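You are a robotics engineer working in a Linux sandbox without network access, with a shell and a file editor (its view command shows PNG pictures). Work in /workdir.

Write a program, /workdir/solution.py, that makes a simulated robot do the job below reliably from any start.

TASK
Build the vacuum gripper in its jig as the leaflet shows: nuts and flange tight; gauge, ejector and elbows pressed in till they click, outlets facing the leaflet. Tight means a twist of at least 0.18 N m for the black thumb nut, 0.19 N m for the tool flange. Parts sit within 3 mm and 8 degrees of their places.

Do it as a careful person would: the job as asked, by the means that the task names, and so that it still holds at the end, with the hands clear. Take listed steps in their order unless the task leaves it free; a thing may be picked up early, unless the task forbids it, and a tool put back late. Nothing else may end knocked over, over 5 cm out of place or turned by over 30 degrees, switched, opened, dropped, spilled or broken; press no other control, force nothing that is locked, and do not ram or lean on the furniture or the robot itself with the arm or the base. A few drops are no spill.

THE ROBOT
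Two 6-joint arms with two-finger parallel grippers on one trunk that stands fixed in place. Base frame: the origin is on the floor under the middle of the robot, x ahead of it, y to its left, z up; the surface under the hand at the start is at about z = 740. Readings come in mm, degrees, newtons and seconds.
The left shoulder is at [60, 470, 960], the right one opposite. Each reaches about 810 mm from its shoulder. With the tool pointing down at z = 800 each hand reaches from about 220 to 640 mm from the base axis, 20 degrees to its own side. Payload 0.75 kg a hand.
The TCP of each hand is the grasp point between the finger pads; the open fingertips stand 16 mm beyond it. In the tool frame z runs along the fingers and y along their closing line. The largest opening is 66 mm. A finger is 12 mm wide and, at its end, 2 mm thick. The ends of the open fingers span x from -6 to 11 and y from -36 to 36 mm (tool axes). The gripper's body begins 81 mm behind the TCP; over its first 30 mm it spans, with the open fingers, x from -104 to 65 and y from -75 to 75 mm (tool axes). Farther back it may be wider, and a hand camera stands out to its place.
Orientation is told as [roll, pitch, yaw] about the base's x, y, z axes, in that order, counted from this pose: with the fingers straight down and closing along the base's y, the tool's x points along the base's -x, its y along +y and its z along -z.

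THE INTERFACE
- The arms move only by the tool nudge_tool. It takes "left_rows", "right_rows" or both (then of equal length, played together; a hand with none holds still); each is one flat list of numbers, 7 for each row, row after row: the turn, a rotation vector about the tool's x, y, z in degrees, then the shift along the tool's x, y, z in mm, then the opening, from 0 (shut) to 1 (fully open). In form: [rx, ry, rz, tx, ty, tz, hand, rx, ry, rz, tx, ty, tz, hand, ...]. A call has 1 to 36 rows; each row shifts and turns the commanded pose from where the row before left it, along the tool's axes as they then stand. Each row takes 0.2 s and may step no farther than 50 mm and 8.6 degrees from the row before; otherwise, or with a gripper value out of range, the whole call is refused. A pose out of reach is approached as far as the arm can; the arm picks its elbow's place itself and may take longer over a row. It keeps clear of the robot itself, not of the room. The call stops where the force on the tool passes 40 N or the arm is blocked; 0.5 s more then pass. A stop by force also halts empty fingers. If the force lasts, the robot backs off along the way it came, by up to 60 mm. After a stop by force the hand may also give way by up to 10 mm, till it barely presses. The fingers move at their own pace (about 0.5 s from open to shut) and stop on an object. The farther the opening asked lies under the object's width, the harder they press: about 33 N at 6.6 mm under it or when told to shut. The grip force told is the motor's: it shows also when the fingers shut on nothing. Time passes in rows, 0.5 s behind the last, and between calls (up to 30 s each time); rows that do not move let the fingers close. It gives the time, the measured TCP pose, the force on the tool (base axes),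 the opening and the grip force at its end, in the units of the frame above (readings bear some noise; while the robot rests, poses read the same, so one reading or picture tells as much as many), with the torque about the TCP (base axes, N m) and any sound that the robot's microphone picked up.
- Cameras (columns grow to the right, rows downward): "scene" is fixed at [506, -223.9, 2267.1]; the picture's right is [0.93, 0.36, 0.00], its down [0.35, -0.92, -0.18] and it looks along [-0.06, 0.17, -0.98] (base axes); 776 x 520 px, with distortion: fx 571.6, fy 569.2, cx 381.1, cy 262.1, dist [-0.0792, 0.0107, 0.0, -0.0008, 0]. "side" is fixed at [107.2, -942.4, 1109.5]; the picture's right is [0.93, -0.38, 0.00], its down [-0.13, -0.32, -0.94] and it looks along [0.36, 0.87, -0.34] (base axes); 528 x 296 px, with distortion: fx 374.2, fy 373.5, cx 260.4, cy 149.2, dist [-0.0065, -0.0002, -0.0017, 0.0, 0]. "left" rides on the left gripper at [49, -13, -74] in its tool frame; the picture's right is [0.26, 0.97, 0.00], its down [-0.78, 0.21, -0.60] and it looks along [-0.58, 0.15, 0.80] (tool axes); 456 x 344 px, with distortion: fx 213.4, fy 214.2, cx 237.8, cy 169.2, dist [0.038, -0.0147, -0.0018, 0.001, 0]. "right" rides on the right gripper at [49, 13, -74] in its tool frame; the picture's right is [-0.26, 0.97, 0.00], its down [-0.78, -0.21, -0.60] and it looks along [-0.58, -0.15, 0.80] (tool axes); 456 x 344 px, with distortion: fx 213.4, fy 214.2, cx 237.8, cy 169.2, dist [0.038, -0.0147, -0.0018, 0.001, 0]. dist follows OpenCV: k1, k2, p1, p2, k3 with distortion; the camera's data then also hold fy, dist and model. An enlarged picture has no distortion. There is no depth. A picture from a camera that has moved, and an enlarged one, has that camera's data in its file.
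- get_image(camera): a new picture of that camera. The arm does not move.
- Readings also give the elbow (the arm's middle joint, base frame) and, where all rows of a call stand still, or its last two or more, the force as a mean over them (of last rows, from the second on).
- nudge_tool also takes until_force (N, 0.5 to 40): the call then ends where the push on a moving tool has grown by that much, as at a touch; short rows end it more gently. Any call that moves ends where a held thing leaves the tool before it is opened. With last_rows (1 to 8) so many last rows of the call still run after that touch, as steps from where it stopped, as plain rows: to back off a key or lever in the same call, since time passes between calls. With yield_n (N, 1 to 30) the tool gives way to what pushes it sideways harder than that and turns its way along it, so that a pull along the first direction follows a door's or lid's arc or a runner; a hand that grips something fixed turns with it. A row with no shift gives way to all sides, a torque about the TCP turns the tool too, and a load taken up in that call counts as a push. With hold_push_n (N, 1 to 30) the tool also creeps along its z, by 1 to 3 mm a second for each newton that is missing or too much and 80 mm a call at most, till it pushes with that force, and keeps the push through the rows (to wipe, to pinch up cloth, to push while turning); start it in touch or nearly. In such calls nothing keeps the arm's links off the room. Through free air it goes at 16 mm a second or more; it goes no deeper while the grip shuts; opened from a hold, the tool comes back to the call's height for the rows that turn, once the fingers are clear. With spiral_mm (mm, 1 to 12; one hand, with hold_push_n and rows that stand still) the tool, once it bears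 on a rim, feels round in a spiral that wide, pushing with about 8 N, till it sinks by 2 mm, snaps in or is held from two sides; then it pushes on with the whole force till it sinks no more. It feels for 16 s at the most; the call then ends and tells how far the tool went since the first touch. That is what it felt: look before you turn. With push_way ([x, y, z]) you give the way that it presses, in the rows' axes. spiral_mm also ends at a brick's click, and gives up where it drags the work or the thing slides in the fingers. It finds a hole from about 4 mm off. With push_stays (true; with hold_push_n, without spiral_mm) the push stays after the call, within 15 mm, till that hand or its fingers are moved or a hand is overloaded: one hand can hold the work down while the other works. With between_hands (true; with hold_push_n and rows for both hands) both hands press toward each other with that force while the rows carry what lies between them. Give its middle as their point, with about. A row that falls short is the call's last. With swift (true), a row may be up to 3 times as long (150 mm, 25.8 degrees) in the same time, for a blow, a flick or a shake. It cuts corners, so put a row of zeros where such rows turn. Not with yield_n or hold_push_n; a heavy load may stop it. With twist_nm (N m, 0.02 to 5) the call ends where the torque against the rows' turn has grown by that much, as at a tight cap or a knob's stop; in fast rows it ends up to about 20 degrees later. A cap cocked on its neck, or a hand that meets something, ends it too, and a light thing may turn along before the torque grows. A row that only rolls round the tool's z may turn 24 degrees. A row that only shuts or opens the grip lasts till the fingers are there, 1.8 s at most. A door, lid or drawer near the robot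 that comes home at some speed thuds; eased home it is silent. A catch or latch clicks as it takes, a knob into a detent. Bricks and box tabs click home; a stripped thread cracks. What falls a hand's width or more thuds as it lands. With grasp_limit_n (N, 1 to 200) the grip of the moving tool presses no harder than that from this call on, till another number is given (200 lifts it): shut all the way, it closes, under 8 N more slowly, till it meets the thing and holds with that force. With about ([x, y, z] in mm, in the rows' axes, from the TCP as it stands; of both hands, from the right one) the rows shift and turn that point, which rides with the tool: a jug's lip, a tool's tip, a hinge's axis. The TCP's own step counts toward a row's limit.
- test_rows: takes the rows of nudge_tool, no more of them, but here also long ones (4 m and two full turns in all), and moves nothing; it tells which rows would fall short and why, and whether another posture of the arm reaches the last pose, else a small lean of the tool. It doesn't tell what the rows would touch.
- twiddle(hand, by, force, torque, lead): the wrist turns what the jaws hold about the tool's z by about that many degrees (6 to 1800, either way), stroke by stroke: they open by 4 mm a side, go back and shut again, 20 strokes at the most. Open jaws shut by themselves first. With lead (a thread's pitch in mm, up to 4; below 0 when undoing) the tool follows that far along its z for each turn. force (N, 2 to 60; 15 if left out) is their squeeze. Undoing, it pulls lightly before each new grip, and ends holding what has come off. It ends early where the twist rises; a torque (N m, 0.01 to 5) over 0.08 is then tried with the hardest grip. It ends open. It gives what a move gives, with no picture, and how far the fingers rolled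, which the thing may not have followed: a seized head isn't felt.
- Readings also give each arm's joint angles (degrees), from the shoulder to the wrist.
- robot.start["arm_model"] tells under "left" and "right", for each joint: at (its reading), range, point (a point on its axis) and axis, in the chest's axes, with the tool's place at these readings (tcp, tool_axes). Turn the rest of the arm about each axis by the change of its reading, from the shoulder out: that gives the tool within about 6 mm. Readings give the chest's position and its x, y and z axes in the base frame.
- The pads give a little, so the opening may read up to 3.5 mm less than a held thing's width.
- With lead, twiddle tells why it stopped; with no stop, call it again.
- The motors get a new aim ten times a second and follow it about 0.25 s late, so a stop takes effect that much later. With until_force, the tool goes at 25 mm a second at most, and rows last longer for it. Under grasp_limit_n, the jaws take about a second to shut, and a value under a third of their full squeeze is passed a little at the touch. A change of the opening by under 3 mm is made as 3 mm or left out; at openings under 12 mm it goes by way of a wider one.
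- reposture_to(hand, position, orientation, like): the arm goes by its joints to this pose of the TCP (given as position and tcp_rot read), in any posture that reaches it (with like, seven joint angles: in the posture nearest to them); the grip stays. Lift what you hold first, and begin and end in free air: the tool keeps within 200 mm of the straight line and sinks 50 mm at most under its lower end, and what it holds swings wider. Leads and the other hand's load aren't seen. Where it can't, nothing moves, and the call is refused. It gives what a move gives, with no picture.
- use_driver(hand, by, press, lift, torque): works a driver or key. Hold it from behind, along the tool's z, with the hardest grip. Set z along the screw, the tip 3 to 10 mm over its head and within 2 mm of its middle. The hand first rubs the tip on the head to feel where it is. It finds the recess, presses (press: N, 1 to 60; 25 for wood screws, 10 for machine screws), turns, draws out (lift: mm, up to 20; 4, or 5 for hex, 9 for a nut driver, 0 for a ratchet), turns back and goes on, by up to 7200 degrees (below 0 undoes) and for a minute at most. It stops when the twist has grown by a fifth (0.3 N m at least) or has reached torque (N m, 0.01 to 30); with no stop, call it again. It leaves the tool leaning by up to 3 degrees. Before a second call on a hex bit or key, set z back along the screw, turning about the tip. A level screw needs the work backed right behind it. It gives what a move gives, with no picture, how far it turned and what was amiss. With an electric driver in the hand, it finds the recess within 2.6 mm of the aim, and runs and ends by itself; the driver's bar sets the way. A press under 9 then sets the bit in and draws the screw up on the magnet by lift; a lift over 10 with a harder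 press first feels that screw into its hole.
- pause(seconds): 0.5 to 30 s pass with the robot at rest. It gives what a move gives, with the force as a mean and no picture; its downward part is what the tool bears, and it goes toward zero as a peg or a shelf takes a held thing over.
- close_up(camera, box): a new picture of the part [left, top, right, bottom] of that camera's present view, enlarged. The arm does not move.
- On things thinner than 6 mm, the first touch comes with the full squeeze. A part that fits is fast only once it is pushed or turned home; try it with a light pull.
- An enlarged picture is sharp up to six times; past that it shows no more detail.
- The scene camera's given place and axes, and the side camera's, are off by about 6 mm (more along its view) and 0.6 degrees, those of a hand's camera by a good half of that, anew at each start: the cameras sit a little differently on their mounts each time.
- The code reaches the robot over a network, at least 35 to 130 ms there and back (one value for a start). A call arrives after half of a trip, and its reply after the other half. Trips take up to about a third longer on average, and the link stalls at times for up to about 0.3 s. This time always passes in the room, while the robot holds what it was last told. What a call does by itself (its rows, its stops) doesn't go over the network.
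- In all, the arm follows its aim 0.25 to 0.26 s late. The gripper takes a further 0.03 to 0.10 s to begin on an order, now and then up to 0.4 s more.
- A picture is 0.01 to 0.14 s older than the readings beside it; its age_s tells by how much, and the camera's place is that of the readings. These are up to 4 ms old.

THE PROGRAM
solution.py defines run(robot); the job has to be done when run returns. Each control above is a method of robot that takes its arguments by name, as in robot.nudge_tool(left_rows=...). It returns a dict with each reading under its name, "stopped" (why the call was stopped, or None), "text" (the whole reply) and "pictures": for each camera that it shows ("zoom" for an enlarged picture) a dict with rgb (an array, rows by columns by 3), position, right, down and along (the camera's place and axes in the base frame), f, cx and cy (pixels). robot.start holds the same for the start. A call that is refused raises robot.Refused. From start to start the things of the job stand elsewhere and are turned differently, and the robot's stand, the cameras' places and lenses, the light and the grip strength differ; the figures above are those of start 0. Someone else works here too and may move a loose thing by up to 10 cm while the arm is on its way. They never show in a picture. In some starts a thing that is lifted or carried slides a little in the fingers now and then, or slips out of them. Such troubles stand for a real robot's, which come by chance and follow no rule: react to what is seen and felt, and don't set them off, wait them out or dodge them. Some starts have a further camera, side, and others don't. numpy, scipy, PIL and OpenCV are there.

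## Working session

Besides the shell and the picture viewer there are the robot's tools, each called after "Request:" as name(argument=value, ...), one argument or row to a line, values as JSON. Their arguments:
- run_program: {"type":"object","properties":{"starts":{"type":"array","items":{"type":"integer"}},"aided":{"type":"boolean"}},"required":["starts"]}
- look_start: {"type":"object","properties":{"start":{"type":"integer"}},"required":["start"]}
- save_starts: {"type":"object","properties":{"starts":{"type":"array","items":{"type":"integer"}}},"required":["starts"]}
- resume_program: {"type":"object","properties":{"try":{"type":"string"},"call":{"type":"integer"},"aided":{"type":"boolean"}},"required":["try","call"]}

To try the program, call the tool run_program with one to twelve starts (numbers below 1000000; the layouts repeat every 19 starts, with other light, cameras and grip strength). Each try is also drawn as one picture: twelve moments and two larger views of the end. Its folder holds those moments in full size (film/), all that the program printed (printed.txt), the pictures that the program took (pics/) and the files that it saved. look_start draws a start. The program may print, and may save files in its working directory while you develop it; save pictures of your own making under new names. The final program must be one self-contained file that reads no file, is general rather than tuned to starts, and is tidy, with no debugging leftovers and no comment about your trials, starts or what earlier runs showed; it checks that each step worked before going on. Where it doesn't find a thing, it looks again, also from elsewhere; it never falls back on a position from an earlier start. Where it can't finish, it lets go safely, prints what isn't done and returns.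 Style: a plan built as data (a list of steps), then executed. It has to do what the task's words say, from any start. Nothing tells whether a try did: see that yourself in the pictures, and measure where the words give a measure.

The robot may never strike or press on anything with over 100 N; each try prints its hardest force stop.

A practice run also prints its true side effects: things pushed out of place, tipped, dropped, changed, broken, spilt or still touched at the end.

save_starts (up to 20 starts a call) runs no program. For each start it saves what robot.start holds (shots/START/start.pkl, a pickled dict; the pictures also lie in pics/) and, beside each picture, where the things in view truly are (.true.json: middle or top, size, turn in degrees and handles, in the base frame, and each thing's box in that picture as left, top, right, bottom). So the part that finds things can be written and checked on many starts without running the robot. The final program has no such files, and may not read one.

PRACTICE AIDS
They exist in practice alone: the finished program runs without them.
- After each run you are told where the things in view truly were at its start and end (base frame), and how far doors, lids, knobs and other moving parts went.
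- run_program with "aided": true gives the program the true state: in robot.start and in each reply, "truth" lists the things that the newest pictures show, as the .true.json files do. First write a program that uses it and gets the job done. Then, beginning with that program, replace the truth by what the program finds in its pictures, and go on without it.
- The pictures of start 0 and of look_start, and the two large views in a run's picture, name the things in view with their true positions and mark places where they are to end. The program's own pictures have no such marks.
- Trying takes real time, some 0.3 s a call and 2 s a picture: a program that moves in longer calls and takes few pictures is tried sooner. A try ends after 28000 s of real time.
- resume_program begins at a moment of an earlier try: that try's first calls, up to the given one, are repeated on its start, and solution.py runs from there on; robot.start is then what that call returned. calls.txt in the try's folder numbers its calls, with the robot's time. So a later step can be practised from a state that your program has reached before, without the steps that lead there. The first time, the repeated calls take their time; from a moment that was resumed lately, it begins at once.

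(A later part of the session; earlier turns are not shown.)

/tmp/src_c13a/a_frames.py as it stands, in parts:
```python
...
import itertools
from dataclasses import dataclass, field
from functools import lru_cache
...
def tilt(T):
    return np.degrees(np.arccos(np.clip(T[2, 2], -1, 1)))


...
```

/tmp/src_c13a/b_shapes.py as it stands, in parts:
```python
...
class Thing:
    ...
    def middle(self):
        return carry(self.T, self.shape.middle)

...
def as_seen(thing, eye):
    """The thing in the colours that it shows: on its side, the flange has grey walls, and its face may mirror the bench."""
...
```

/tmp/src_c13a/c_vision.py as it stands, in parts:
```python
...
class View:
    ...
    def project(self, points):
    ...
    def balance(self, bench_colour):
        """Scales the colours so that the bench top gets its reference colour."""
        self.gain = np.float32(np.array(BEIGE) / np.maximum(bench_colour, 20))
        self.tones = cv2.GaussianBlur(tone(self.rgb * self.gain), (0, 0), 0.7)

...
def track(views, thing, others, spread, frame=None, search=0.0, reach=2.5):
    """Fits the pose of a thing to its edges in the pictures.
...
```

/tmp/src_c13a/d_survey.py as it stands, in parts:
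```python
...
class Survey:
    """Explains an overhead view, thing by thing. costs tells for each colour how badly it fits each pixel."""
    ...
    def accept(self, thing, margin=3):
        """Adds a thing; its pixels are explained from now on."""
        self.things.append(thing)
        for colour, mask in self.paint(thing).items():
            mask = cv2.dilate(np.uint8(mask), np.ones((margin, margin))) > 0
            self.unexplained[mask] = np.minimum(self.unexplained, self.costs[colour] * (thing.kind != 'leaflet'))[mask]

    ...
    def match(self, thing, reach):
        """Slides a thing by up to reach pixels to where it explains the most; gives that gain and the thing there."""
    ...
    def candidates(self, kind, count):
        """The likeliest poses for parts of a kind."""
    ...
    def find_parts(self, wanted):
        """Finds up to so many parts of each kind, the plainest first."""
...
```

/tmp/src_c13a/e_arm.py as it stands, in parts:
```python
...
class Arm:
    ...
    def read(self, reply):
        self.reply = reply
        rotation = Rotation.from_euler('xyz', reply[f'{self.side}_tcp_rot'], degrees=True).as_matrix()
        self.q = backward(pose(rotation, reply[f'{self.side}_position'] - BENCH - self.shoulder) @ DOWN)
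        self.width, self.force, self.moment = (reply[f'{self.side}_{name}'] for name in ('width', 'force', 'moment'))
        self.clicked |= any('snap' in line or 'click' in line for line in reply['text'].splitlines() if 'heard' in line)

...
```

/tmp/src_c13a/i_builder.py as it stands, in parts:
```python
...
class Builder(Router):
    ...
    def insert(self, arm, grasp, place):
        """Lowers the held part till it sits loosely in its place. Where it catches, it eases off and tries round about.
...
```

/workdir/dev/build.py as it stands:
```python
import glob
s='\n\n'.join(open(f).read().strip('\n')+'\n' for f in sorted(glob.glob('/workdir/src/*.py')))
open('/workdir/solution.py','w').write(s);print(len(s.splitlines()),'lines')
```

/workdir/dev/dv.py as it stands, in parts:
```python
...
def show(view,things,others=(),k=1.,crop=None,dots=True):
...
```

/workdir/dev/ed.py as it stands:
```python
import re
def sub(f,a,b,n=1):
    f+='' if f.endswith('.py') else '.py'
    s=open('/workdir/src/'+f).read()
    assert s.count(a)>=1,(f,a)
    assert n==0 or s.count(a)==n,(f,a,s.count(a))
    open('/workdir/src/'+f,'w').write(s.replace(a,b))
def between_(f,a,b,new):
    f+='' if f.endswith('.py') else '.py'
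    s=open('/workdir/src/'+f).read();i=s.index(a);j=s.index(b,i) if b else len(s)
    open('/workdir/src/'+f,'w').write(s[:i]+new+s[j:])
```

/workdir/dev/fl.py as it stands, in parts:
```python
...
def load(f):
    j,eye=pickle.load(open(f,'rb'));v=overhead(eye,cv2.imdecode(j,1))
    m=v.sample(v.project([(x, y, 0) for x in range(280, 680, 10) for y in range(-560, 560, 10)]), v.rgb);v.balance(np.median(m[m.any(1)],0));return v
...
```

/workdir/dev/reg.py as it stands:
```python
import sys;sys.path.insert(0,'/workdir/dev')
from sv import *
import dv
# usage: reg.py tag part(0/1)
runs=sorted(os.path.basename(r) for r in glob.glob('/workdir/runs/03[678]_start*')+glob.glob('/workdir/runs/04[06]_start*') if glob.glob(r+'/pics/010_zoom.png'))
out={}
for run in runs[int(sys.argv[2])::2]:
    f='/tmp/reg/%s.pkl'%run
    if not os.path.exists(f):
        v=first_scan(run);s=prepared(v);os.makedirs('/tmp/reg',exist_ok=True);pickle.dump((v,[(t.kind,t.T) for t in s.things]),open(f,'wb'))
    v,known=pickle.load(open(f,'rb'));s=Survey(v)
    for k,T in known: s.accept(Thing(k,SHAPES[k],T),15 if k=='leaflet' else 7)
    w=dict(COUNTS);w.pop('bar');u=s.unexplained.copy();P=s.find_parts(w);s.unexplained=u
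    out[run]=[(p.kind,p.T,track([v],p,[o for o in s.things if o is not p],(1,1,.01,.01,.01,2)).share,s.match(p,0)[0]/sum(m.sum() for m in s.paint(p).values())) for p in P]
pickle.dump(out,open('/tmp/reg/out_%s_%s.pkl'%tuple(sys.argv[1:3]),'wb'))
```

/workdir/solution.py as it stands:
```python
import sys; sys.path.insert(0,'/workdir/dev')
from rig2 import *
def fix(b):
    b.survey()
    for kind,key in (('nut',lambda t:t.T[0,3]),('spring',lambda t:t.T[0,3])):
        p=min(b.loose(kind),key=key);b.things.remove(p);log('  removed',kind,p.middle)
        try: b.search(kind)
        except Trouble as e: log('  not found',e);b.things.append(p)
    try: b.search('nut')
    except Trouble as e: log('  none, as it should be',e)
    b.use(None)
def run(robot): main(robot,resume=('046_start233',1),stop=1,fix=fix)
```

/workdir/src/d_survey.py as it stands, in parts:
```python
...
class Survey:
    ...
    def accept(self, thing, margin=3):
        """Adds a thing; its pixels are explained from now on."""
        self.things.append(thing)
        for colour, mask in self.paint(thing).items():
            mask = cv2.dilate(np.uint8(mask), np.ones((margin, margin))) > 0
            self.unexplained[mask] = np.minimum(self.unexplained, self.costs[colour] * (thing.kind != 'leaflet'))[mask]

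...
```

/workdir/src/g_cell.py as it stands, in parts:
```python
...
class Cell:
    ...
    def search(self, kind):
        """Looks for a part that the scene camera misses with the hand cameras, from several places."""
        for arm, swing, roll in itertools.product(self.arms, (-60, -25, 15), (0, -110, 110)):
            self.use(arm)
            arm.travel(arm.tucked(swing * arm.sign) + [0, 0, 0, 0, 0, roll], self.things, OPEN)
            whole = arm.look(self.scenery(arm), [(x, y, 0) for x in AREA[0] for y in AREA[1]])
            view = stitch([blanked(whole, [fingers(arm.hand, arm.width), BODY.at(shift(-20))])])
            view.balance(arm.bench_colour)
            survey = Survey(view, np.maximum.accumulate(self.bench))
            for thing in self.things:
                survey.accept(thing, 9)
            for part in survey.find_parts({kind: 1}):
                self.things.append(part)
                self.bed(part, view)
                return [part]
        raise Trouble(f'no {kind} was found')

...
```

View /tmp/a.png

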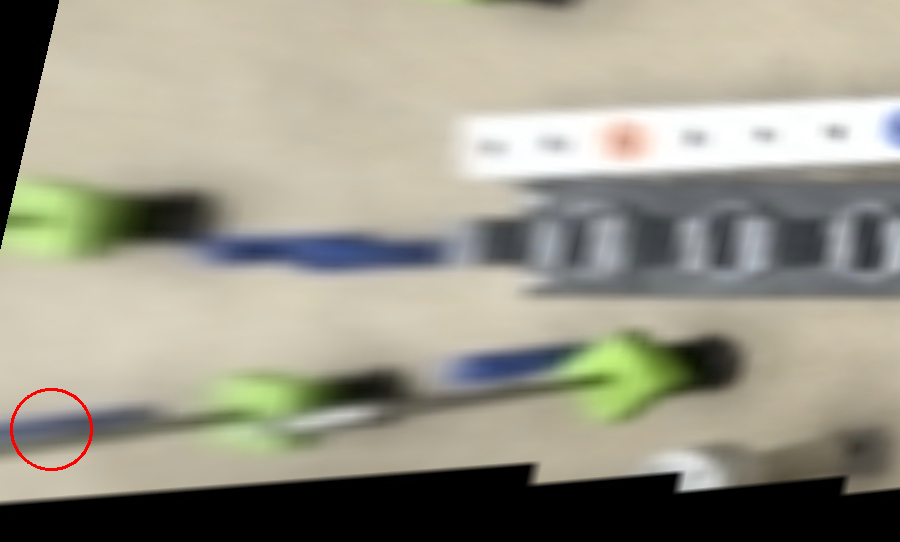

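```bash
cd /workdir; python3 - <<'E'
import sys;sys.path.insert(0,'dev')
from ed import *
sub('g_cell',"""            view.balance(arm.bench_colour)
            survey = Survey(view, np""","""            view.rgb *= cv2.circle(np.zeros_like(view.rgb), np.int32(view.centre), int(450 / GRAIN), (1, 1, 1), -1)
            view.balance(arm.bench_colour)
            survey = Survey(view, np""")
E
head -3 runs/046_start228/out.txt | cut -c1-500; python3 - <<'E'
import sys;sys.path.insert(0,'dev')
from dv import *
R={k:v for i in(0,1) for k,v in pickle.load(open('/tmp/reg/out_n3_%d.pkl'%i,'rb')).items()}
print([(p[0],p[1][:2,3].round(),round(p[2],2)) for p in R['046_start228']])
v,known=pickle.load(open('/tmp/reg/046_start228.pkl','rb'))
s=Survey(v)
im=cv2.resize(v.rgb,s.bench.shape[::-1],interpolation=cv2.INTER_AREA);im[~s.bench]//=2
cv2.imwrite('/tmp/a.png',im[...,::-1])
a=np.zeros((50,50,3),np.uint8);print(cv2.circle(np.zeros_like(a), np.int32(np.array([10.5,20.2])), 5, (1,1,1), -1).sum())
E
```

```text
STEP 0 look round  call 0 t 0 real 0 cpu 1
  survey c17 jig(419,51) hol(396,-293) bar(541,52) lea(758,-5) plu(690,285) plu(257,477) plu(316,191) plu(436,323) eje(484,-182/89) spr(429,547) spr(538,499) elb(268,6/89) spr(529,295) spr(313,360) nut(602,-383) elb(318,-506/90) nut(545,-382) fla(322,96) nut(238,-97) nut(329,-144)
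  cal left 11 [-1.3  0.4 -0.6  4.5  0.3  0.8 -2.3 -2.8 -0.8  1.1  1.4  4.8 -0.1  0.   0.1  0.1 -0.1]
[('plunger', array([691., 285.]), np.float64(0.96)), ('plunger', array([257., 478.]), np.float64(0.93)), ('plunger', array([317., 192.]), np.float64(0.97)), ('plunger', array([437., 323.]), np.float64(0.95)), ('ejector', array([ 464., -193.]), np.float64(0.83)), ('spring', array([430., 547.]), np.float64(0.9)), ('spring', array([539., 500.]), np.float64(0.88)), ('elbow', array([274., -13.]), np.float64(0.81)), ('spring', array([530., 296.]), np.float64(0.89)), ('spring', array([313., 360.]), np.float64(0.85)), ('nut', array([ 603., -383.]), np.float64(0.95)), ('elbow', array([ 310., -488.]), np.float64(0.81)), ('nut', array([ 546., -382.]), np.float64(0.93)), ('flange', array([323.,  96.]), np.float64(0.8)), ('nut', array([238., -97.]), np.float64(0.85)), ('nut', array([ 329., -144.]), np.float64(0.9))]
243
```

View /tmp/a.png

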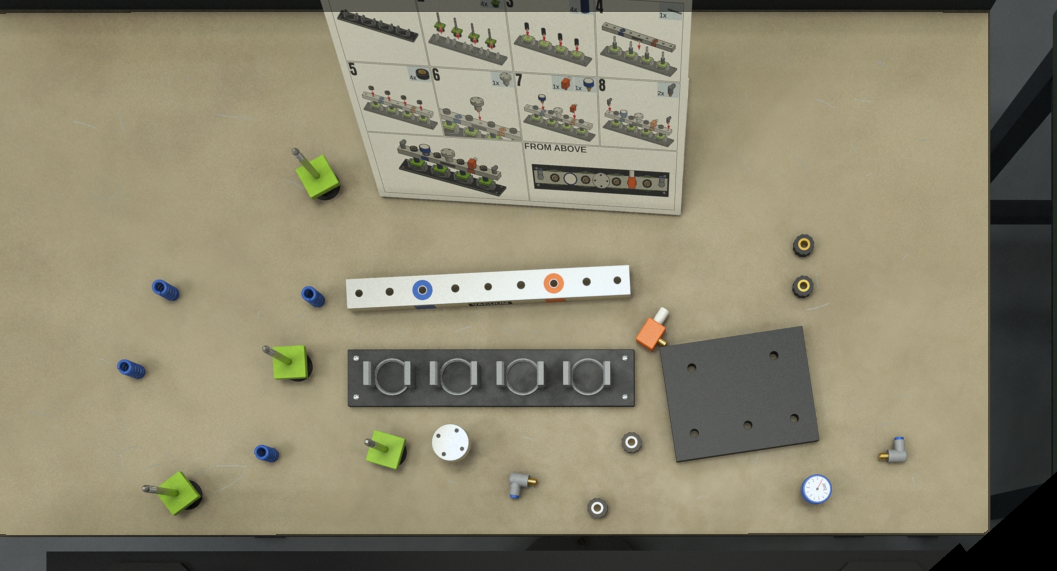

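```bash
cd /workdir; python3 - <<'E'
import sys;sys.path.insert(0,'dev')
from dv import *
v,known=pickle.load(open('/tmp/reg/046_start228.pkl','rb'))
s=Survey(v)
for k,T in known: s.accept(Thing(k,SHAPES[k],T),15 if k=='leaflet' else 7)
w=dict(COUNTS);w.pop('bar');P=s.find_parts(w)
ims=[]
for t in s.candidates('gauge',1):
    fit=track([v],t,s.things,(2,2,.01,.01,.01,6),search=5,reach=3)
    g=s.match(t.at(fit.T),1)[0]
    print(t.middle.round(),round(tilt(t.T)),'share %.2f n %d'%(fit.share,fit.count),'gain0 %.0f'%s.match(t,1)[0],'gain %.0f'%g,fit.T[:3,3].round(1))
    if len(ims)<2: ims.append(show(v,[t.at(fit.T)],crop=(t.middle,45,400)))
c=np.array([283.,-400,45]);c=s.candidates('gauge',1)[0].middle
p=((v.project(c)-.5)/2).astype(int)
for col in (BEIGE,WHITE,BLUE):
    a=s.costs[col][p[1]-25:p[1]+25,p[0]-25:p[0]+25];ims.append(cv2.resize(np.uint8(np.dstack([a*8]*3)),(400,400),interpolation=cv2.INTER_NEAREST))
cv2.imwrite('/tmp/a.png',np.hstack(ims)[...,::-1]);print(v.gain)
E
```

```text
[542. -83.  23.] 0 share 0.08 n 193 gain0 3521 gain 2648 [536.7 -84.   -0. ]
[542. -83.  23.] 0 share 0.09 n 193 gain0 3437 gain 2528 [536.6 -84.1  -0. ]
[538.  -7.  23.] 0 share 0.13 n 193 gain0 1174 gain 832 [532.9  -9.4  -0. ]
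[ 543. -106.   23.] 0 share 0.10 n 194 gain0 3391 gain 3175 [ 540.1 -105.3   -0. ]
[1.09 1.08 1.17]
```

View /tmp/a.png

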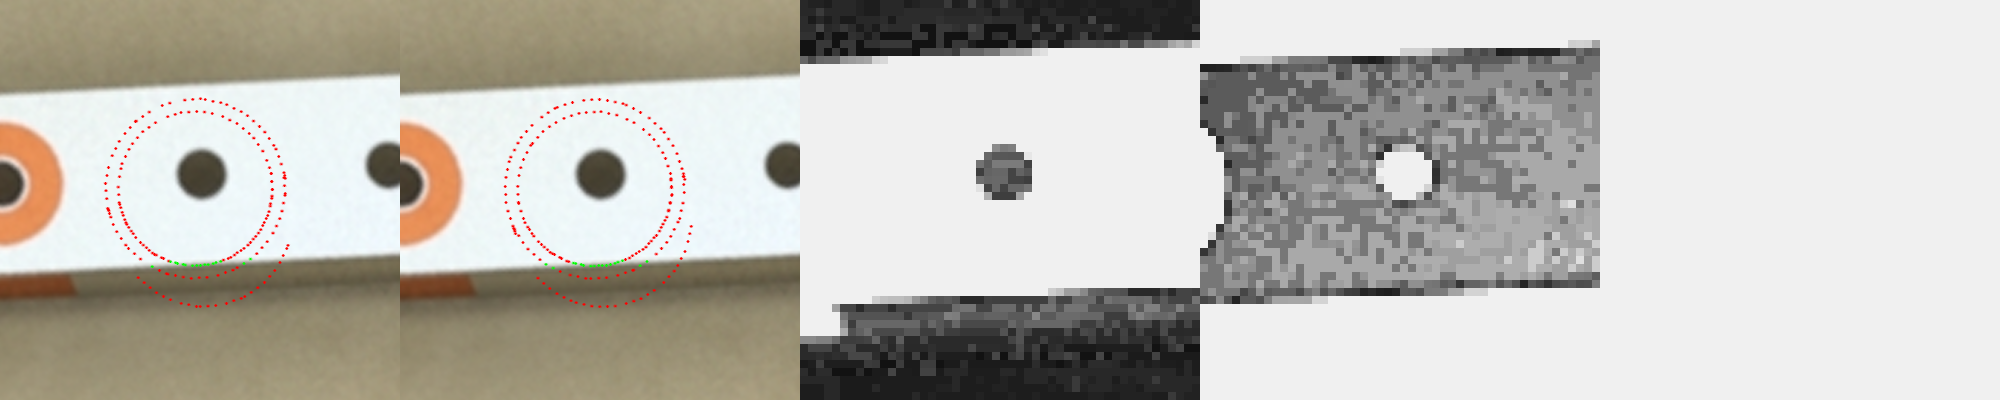

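```bash
cd /workdir; python3 - <<'E'
import sys;sys.path.insert(0,'dev')
from ed import *
sub('d_survey',"""        \"\"\"Adds a thing; its pixels are explained from now on.\"\"\"
        self.things.append(thing)
""","""        \"\"\"Adds a thing; its pixels are explained from now on, those of the leaflet and the shiny bar whatever their colour.\"\"\"
        self.things.append(thing)
        doubt = thing.kind not in ('leaflet', 'bar')
""")
sub('d_survey',"self.costs[colour] * (thing.kind != 'leaflet'))","self.costs[colour] * doubt)")
E
python3 - <<'E'
import sys;sys.path.insert(0,'dev')
from dv import *
for r in ('046_start228','040_start138'):
    v,known=pickle.load(open('/tmp/reg/%s.pkl'%r,'rb'))
    s=Survey(v)
    for k,T in known: s.accept(Thing(k,SHAPES[k],T),15 if k=='leaflet' else 7)
    w=dict(COUNTS);w.pop('bar');P=s.find_parts(w);print(len(P),[(p.kind[:3],*p.middle[:2].round()) for p in P if p.kind in('gauge','flange')])
E
(OMP_NUM_THREADS=1 nohup python3 dev/reg.py n4 0 >/tmp/r0.txt 2>&1 &) ; (OMP_NUM_THREADS=1 nohup python3 dev/reg.py n4 1 >/tmp/r1.txt 2>&1 &); cat src/f_planner.py; sed -n 48,85p src/h_routes.py
```

```text
17 [('fla', np.float64(323.0), np.float64(96.0)), ('gau', np.float64(261.0), np.float64(-396.0))]
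17 [('gau', np.float64(325.0), np.float64(-68.0)), ('fla', np.float64(236.0), np.float64(146.0))]
# ---------------------------------------------------------------------------- grasps and regrasps

@dataclass(eq=False)
class Grasp:
    """The hand's pose in a part's frame, the part's width between the fingers and a cost for a poor hold."""
    hand: np.ndarray
    width: float
    cost: float = 0.0

    def opening(self, spare):
        return min(self.width + spare, OPEN)


def fan(centre, way, width, depth, leans, cost=0.0, rolls=(0,), frame=np.eye(4)):
    """Grasps from above that lean about a closing line, level or rolled, and whose fingertips pass the centre by depth."""
    lines = frame @ shift(*centre) @ turn('z', way) @ turn('x', rolls)
    return [Grasp(line @ turn('y', lean) @ DOWN @ shift(*[0, 0, depth] - TIP), width, cost) for line in lines for lean in leans]


def both_ways(centre, way, *rest):
    return fan(centre, way, *rest) + fan(centre, way + 180, *rest)


def from_the_sides(x, z, way, width, depth, cost, rolls=(0,)):
    """Grasps of a fitting that lies on either side."""
    return [grasp for side in (-1, 1)
            for grasp in both_ways((x, side * z, 0), way, width, depth, LEANS[:9], cost, rolls, turn('x', side * 90))]


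def across_the_bar(y, cost):
    """Grasps across the bar: square on, or askew to reach farther or keep off a neighbour."""
    leans = LEANS[:7] + (-40, 40)
    return both_ways((0, y, 10), 90, 40, 3, leans, cost) + both_ways((0, y, 12.5), 90, 42, 3, leans, cost + 0.7, (-12, 12))


LEANS = (0, -12, 12, -22, 22, -33, 33, -45, 45, -56, 56)
SIDEWAYS = [side * lean for lean in (32, 40, 48, 56, 70, 80, 90, 100, 112, 124, 135) for side in (-1, 1)]
LYING = (-90, -70, 70, 90)
UPENDING = LYING + (-135, -124, 124, 135, -160, 160, 180)
GRASPS = {
    'plunger': [grasp for way in range(0, 90, 15) for grasp in fan((0, 0, 72), way, 10, 3, LEANS)]
               + fan((0, 0, 50), 0, 10, 3, LYING + (-105, 105)),
    'spring': fan((0, 0, 18), 0, 20.6, 3, LEANS + LYING),
    'nut': (fan((-2, 0, 8.5), 0, 27.5, 2, LEANS[:1]) + fan((0, 0, 9), 0, 27.5, 2, LEANS[1:])
            + fan((0, 0, 8), 0, 27.5, 1, LYING) + fan((0, 0, 4.5), 0, 27.5, 3.5, (-129, 129, 180))),
    'flange': fan((-2, 0, 45), 0, 50, 3, LEANS[:1]) + fan((0, 0, 46), 0, 50, 3, LEANS[1:]) + fan((0, 0, 26), 0, 26, 3, UPENDING),
    'gauge': fan((0, 0, 36), 0, 40, 3, LEANS + UPENDING),
    'ejector': (both_ways((0, 0, 28), 0, 20, 4, LEANS + UPENDING) + both_ways((11, 0, 28), 90, 58, 3, SIDEWAYS, 0.3)
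                + from_the_sides(-13, 26, 0, 28, 3, 0.3) + from_the_sides(13, 26, 0, 28, 3, 0.3)
                + from_the_sides(29, 28, 0, 14, 3, 0.8, (0, -15, 15))),
    'elbow': (both_ways((0, 0, 27), 0, 18, 3, LEANS) + both_ways((8.5, 0, 29), 90, 35, 2, SIDEWAYS, 0.3)
              + from_the_sides(17, 29, 0, 15, 3, 0.6, (0, -15, 15)) + from_the_sides(0, 15, 90, 18, 2.5, 0.5, (0, -20, 20))
              + from_the_sides(0, 19, 0, 38, 2, 1.0)),
    'bar': across_the_bar(0, 0.0) + across_the_bar(-18, 1.0) + across_the_bar(18, 1.0),
}


def feasible(kind, grasps):
    """The grasps in which the open gripper is clear of the part itself."""
    part = Thing(kind, SHAPES[kind], np.eye(4))
    return [grasp for grasp in grasps if clearance(*Arm.balls([grasp.hand], grasp.opening(7)), [part]) > 1]


GRASPS = {kind: feasible(kind, grasps) for kind, grasps in GRASPS.items()}
END_GRASPS = feasible('bar', [grasp for y in (-160, -112, -67, 67, 112, 160) for grasp in across_the_bar(y, 0.0)])
HOVER, HOP_COST = 55.0, 2.5


@dataclass
class Hop:
    """One carry: an arm takes the part, as it is at start, by a grasp and sets it down at end."""
    arm: Arm
    grasp: Grasp
    start: np.ndarray
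    end: np.ndarray
    last: bool


def on_the_bar(T):
    return T[..., 2, 3] > 60


def approach(hand, rise):
    """Poses of the hand on its way down, in along its fingers and up."""
    ways = (0, 0), (0, 12), (0, 30), (0, HOVER), (30, HOVER), (65, HOVER), (15, 0), (45, 0), (rise, 0)
    return np.array([shift(z=up) @ hand @ shift(z=-back) for up, back in ways])


class Stations:
    """The cost of holding a part at each of some places, for each of its like turns, each grasp and each arm.

    Collisions are only looked for where a route would use a hold.
    """

    def __init__(self, kind, places, arms, things, rise=45.0, costs=0.0, grasps=None):
        self.grasps, self.things, self.rise, self.arms = grasps or GRASPS[kind], things, rise, arms
        self.poses = np.array(places)[:, None] @ turn('z', np.arange(FOLDS[kind]) * 360 / FOLDS[kind])
        hands = self.poses[:, :, None] @ np.array([grasp.hand for grasp in self.grasps])
        self.costs = np.full(hands.shape[:3] + (len(arms),), np.inf)
        self.checked = np.zeros(hands.shape[:3], bool)
        slopes = hands[..., 2, :3]
        usable = (slopes[..., 2] < -0.54) & (abs(slopes[..., 1]) < 0.45) & (slopes @ TIP + hands[..., 2, 3] > 3)
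        lean = np.degrees(np.arccos(np.clip(-slopes[..., 2], -1, 1)))
        gaze = np.degrees(np.arccos(np.clip(slopes @ [0.5, 0.0, -0.86], -1, 1)))
        basic = 0.5 * (lean / 45) ** 2 + 6 * slopes[..., 1] ** 2 + (np.maximum(gaze - 55, 0) / 25) ** 2
        basic += np.reshape(costs, (-1, 1, 1)) + [grasp.cost for grasp in self.grasps]
        hands = hands[usable]
        for index, arm in enumerate(arms):
            strains = [strain(arm.joints_for(T)) for T in (hands, hands @ shift(z=-HOVER), shift(z=rise) @ hands)]
            tried = sum((norm(hands[:, :3, 3] - T[:3, 3]) < 40) & ((hands * T)[:, :3, :3].sum((1, 2)) > 2.85) for T in arm.mishaps)
            self.costs[..., index][usable] = basic[usable] + np.max(strains, 0) + tried
        self.least = self.costs.min(1)

    def confirm(self, place, grasp, side):
        """Tells whether the cheapest hold of this sort keeps its cost; gives the part's pose for it as well."""
        like = self.costs[place, :, grasp, side].argmin()
        entry, T = (place, like, grasp), self.poses[place, like]
        if self.checked[entry]:
            return True, T
        hands, opening = approach(T @ self.grasps[grasp].hand, self.rise), self.grasps[grasp].opening(7)
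        centres, radii = Arm.balls(hands, opening)
        gap = min(clearance(centres, radii, self.things, 14.0), 3 * (centres[:, 2] - radii).min())
        gaps = np.array([min(gap, 4 + arm.body_room(arm.joints_for(hands), opening)) for arm in self.arms])
        extra = np.where(gaps < 1.5, np.inf, 3 * (1 - gaps / 14) ** 3)
        self.checked[entry], self.costs[entry] = True, self.costs[entry] + extra
        self.least[place] = self.costs[place].min(0)
        return extra[side] == 0, T


def cheapest_route(start, goal, relays, aside):
    """The cheapest list of (stations, place, grasp, arm), two for each carry, with its cost."""
    holding = start.least[0]
    trail = [(holding, None)]
    for hop in range(5 if relays else 0):
        arriving = (relays.least + holding).reshape(len(relays.least), -1)
        arriving[on_the_bar(relays.poses[:, 0]) & aside & (hop == 0)] = np.inf
        leaving = relays.least + arriving.min(1)[:, None, None] + HOP_COST
        holding = leaving.min(0)
        trail.append((holding, (leaving.argmin(0), arriving.argmin(1))))
    totals = np.array([goal.least + holding for holding, _ in trail])
    totals[:int(aside)] = np.inf
    hops, place, *hold = np.unravel_index(totals.argmin(), totals.shape)
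    route = [(goal, place, *hold)]
    for _, (places, holds) in trail[hops:0:-1]:
        place = places[tuple(hold)]
        route.append((relays, place, *hold))
        hold = np.unravel_index(holds[place], holding.shape)
        route.append((relays, place, *hold))
    return [(start, 0, *hold)] + route[::-1], totals.min()


def find_route(start, goal, relays=None, aside=False):
    """The cheapest route that is free of collisions, as a list of hops, with its cost. If aside, it first goes to the bench."""
    while True:
        route, cost = cheapest_route(start, goal, relays, aside)
        if cost == np.inf:
            return [], cost
        results = [stations.confirm(*hold) for stations, *hold in route]
        if all(kept for kept, _ in results):
            return [Hop(start.arms[route[k][3]], start.grasps[route[k][2]], results[k][1], results[k + 1][1], k + 2 == len(route))
                    for k in range(0, len(route), 2)], cost


def cheapest_place(stations, side):
    """The best pose on the bench, if any, for a part that an arm holds in the stations' only grasp."""
    while stations:
        costs = np.where(on_the_bar(stations.poses[:, 0]), np.inf, stations.least[:, 0, side])
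        if costs.min() == np.inf:
            break
        kept, T = stations.confirm(costs.argmin(), 0, side)
        if kept:
            return T
    return None

        """The cheapest way for one of these parts to the step's place: its cost, the part and the hops."""
        seat, starts, options = SEATS[step.kind], [], []
        for part in parts:
            start = Stations(part.kind, [part.T], self.arms, self.besides(part) if around is None else around)
            goal = Stations(part.kind, [shift(z=seat.loose + seat.fall) @ self.goal(step)], self.arms, self.bench_at(step, part),
                            seat.entry + 25 - seat.loose - seat.fall)
            starts.append((part, start, goal))
            hops, cost = find_route(start, goal, aside=aside)
            options.append((cost, part, hops))
        if min(cost for cost, _, _ in options) > HOP_COST + 0.3:
            for part, start, goal in starts:
                relays = self.relays(part, step, list({*self.besides(part), *self.bench_at(step, part)}))
                hops, cost = find_route(start, goal, relays, aside)
                options.append((cost, part, hops))
        return min(options, key=lambda option: option[0])

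    def hold_for(self, part):
        """The best way to take hold of a part where it is."""
        holds = Stations(part.kind, [part.T], self.arms, self.besides(part))
        hops = find_route(holds, holds)[0]
        if not hops:
            raise Trouble(f'no hand can get at the {part.kind}')
        return hops[0]

    def slide(self, bar, step):
        """The cheapest way for the bar that begins with pulls along its length: its cost and these pulls."""
        others, ends = self.besides(bar), []
        for way in (-50, 50):
            along = (bar.at(bar.T @ shift(y=way * k)) for k in range(1, 9))
            ends += itertools.takewhile(lambda end: gap_between(end, others, 10) > 4 and abs(end.T[1, 3]) < 500, along)
        if not ends:
            return np.inf, []
        onward = [self.route([end], step, others)[0] + norm(end.middle - bar.middle) / 400 for end in ends]
        start, relays, goal = (Stations('bar', [end.T for end in places], self.arms, others, 20.0, costs, END_GRASPS)
                               for places, costs in (([bar], 0.0), (ends, 0.0), (ends, onward)))
        hops, cost = find_route(start, goal, relays)
        return cost + HOP_COST, hops
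```

```bash
cd /workdir; python3 dev/build.py; python3 -m pyflakes solution.py 2>&1 | head; awk 'length>135{print FILENAME": "FNR": "length}' solution.py; python3 - <<'E'
import ast,re,collections
s=open('/workdir/solution.py').read();t=ast.parse(s)
names=[n.name for n in ast.walk(t) if isinstance(n,(ast.FunctionDef,ast.ClassDef))]
names+=[x.id for n in t.body if isinstance(n,ast.Assign) for tt in n.targets for x in ast.walk(tt) if isinstance(x,ast.Name)]
names+=[a.name for n in t.body if isinstance(n,(ast.Import,ast.ImportFrom)) for a in n.names]
print([n for n in set(names) if len(re.findall(r'\b%s\b'%n,s))<2])
print([l for l in s.splitlines() if re.search(r'open\(|pickle|start \d|runs/|debug|TODO',l)])
E
timeout 600 python3 dev/dry.py 5 2>&1 | tail -n 8 | cut -c1-200
```

```text
2079 lines
python3.13: No module named pyflakes
solution.py: 1561: 137
solution.py: 1596: 136
['__str__', 'field', 'numpy']
[]
5 TROUBLE place the nut at -45 mm the nut was handed on too often [ 0.5R33][ 0.6R33][ 0.7L22][ 0.8R22][ 10.0L51>521,231][ 1.2L34][ 7.9L0>486,127][ 1.2L34][ 7.9L0>486,127][ 1.2L34] <module>
5 TROUBLE place the nut at +45 mm the nut was handed on too often [ 7.9L0>486,127][ 1.2L34][ 7.9L0>486,127][ 1.2L34][ 7.9L0>486,127][ 1.2L34][ 7.9L0>486,127][ 1.2L34][ 7.9L0>486,127][ 1.2L34] <module>
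5 TROUBLE place the nut at -135 mm the nut was handed on too often [ 7.9L0>486,127][ 1.2L34][ 7.9L0>486,127][ 1.2L34][ 7.9L0>486,127][ 1.2L34][ 7.9L0>486,127][ 1.2L34][ 7.9L0>486,127][ 1.2L34] <module
5 TROUBLE place the nut at +135 mm the nut was handed on too often [ 7.9L0>486,127][ 1.2L34][ 7.9L0>486,127][ 1.2L34][ 7.9L0>486,127][ 1.2L34][ 7.9L0>486,127][ 1.2L34][ 7.9L0>486,127][ 1.2L34] <module
5 TROUBLE tighten the flange at +0 mm the flange is not home L0/305 <module>
5 hops 59 calls 2332 cpu 254 m:[ej 10.2R12>614,-427] pl[0.0L0] pl[0.0L0] pl[0.0L0] pl[0.2L12] sp[0.5L0] sp[0.5L0] sp[0.6L0] sp[0.7L12] ba[2.5L12t] nu[0.5R33][0.6R33][0.7L22][0.8R22][10.0L51>521,231][1
```

```bash
cd /workdir; sed -i 's/from dataclasses import dataclass, field/from dataclasses import dataclass/' src/a_frames.py; grep -c "field" src/*.py; python3 dev/build.py; python3 -c "
import ast;ast.parse(open('/workdir/solution.py').read())"; rm -rf /tmp/src_c13b; cp -r src /tmp/src_c13b; cp solution.py /tmp/solution_c13b.py
```

```text
src/a_frames.py:0
src/b_shapes.py:0
src/c_vision.py:0
src/d_survey.py:0
src/e_arm.py:0
src/f_planner.py:0
src/g_cell.py:0
src/h_routes.py:0
src/i_builder.py:0
src/j_run.py:0
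2079 lines
```

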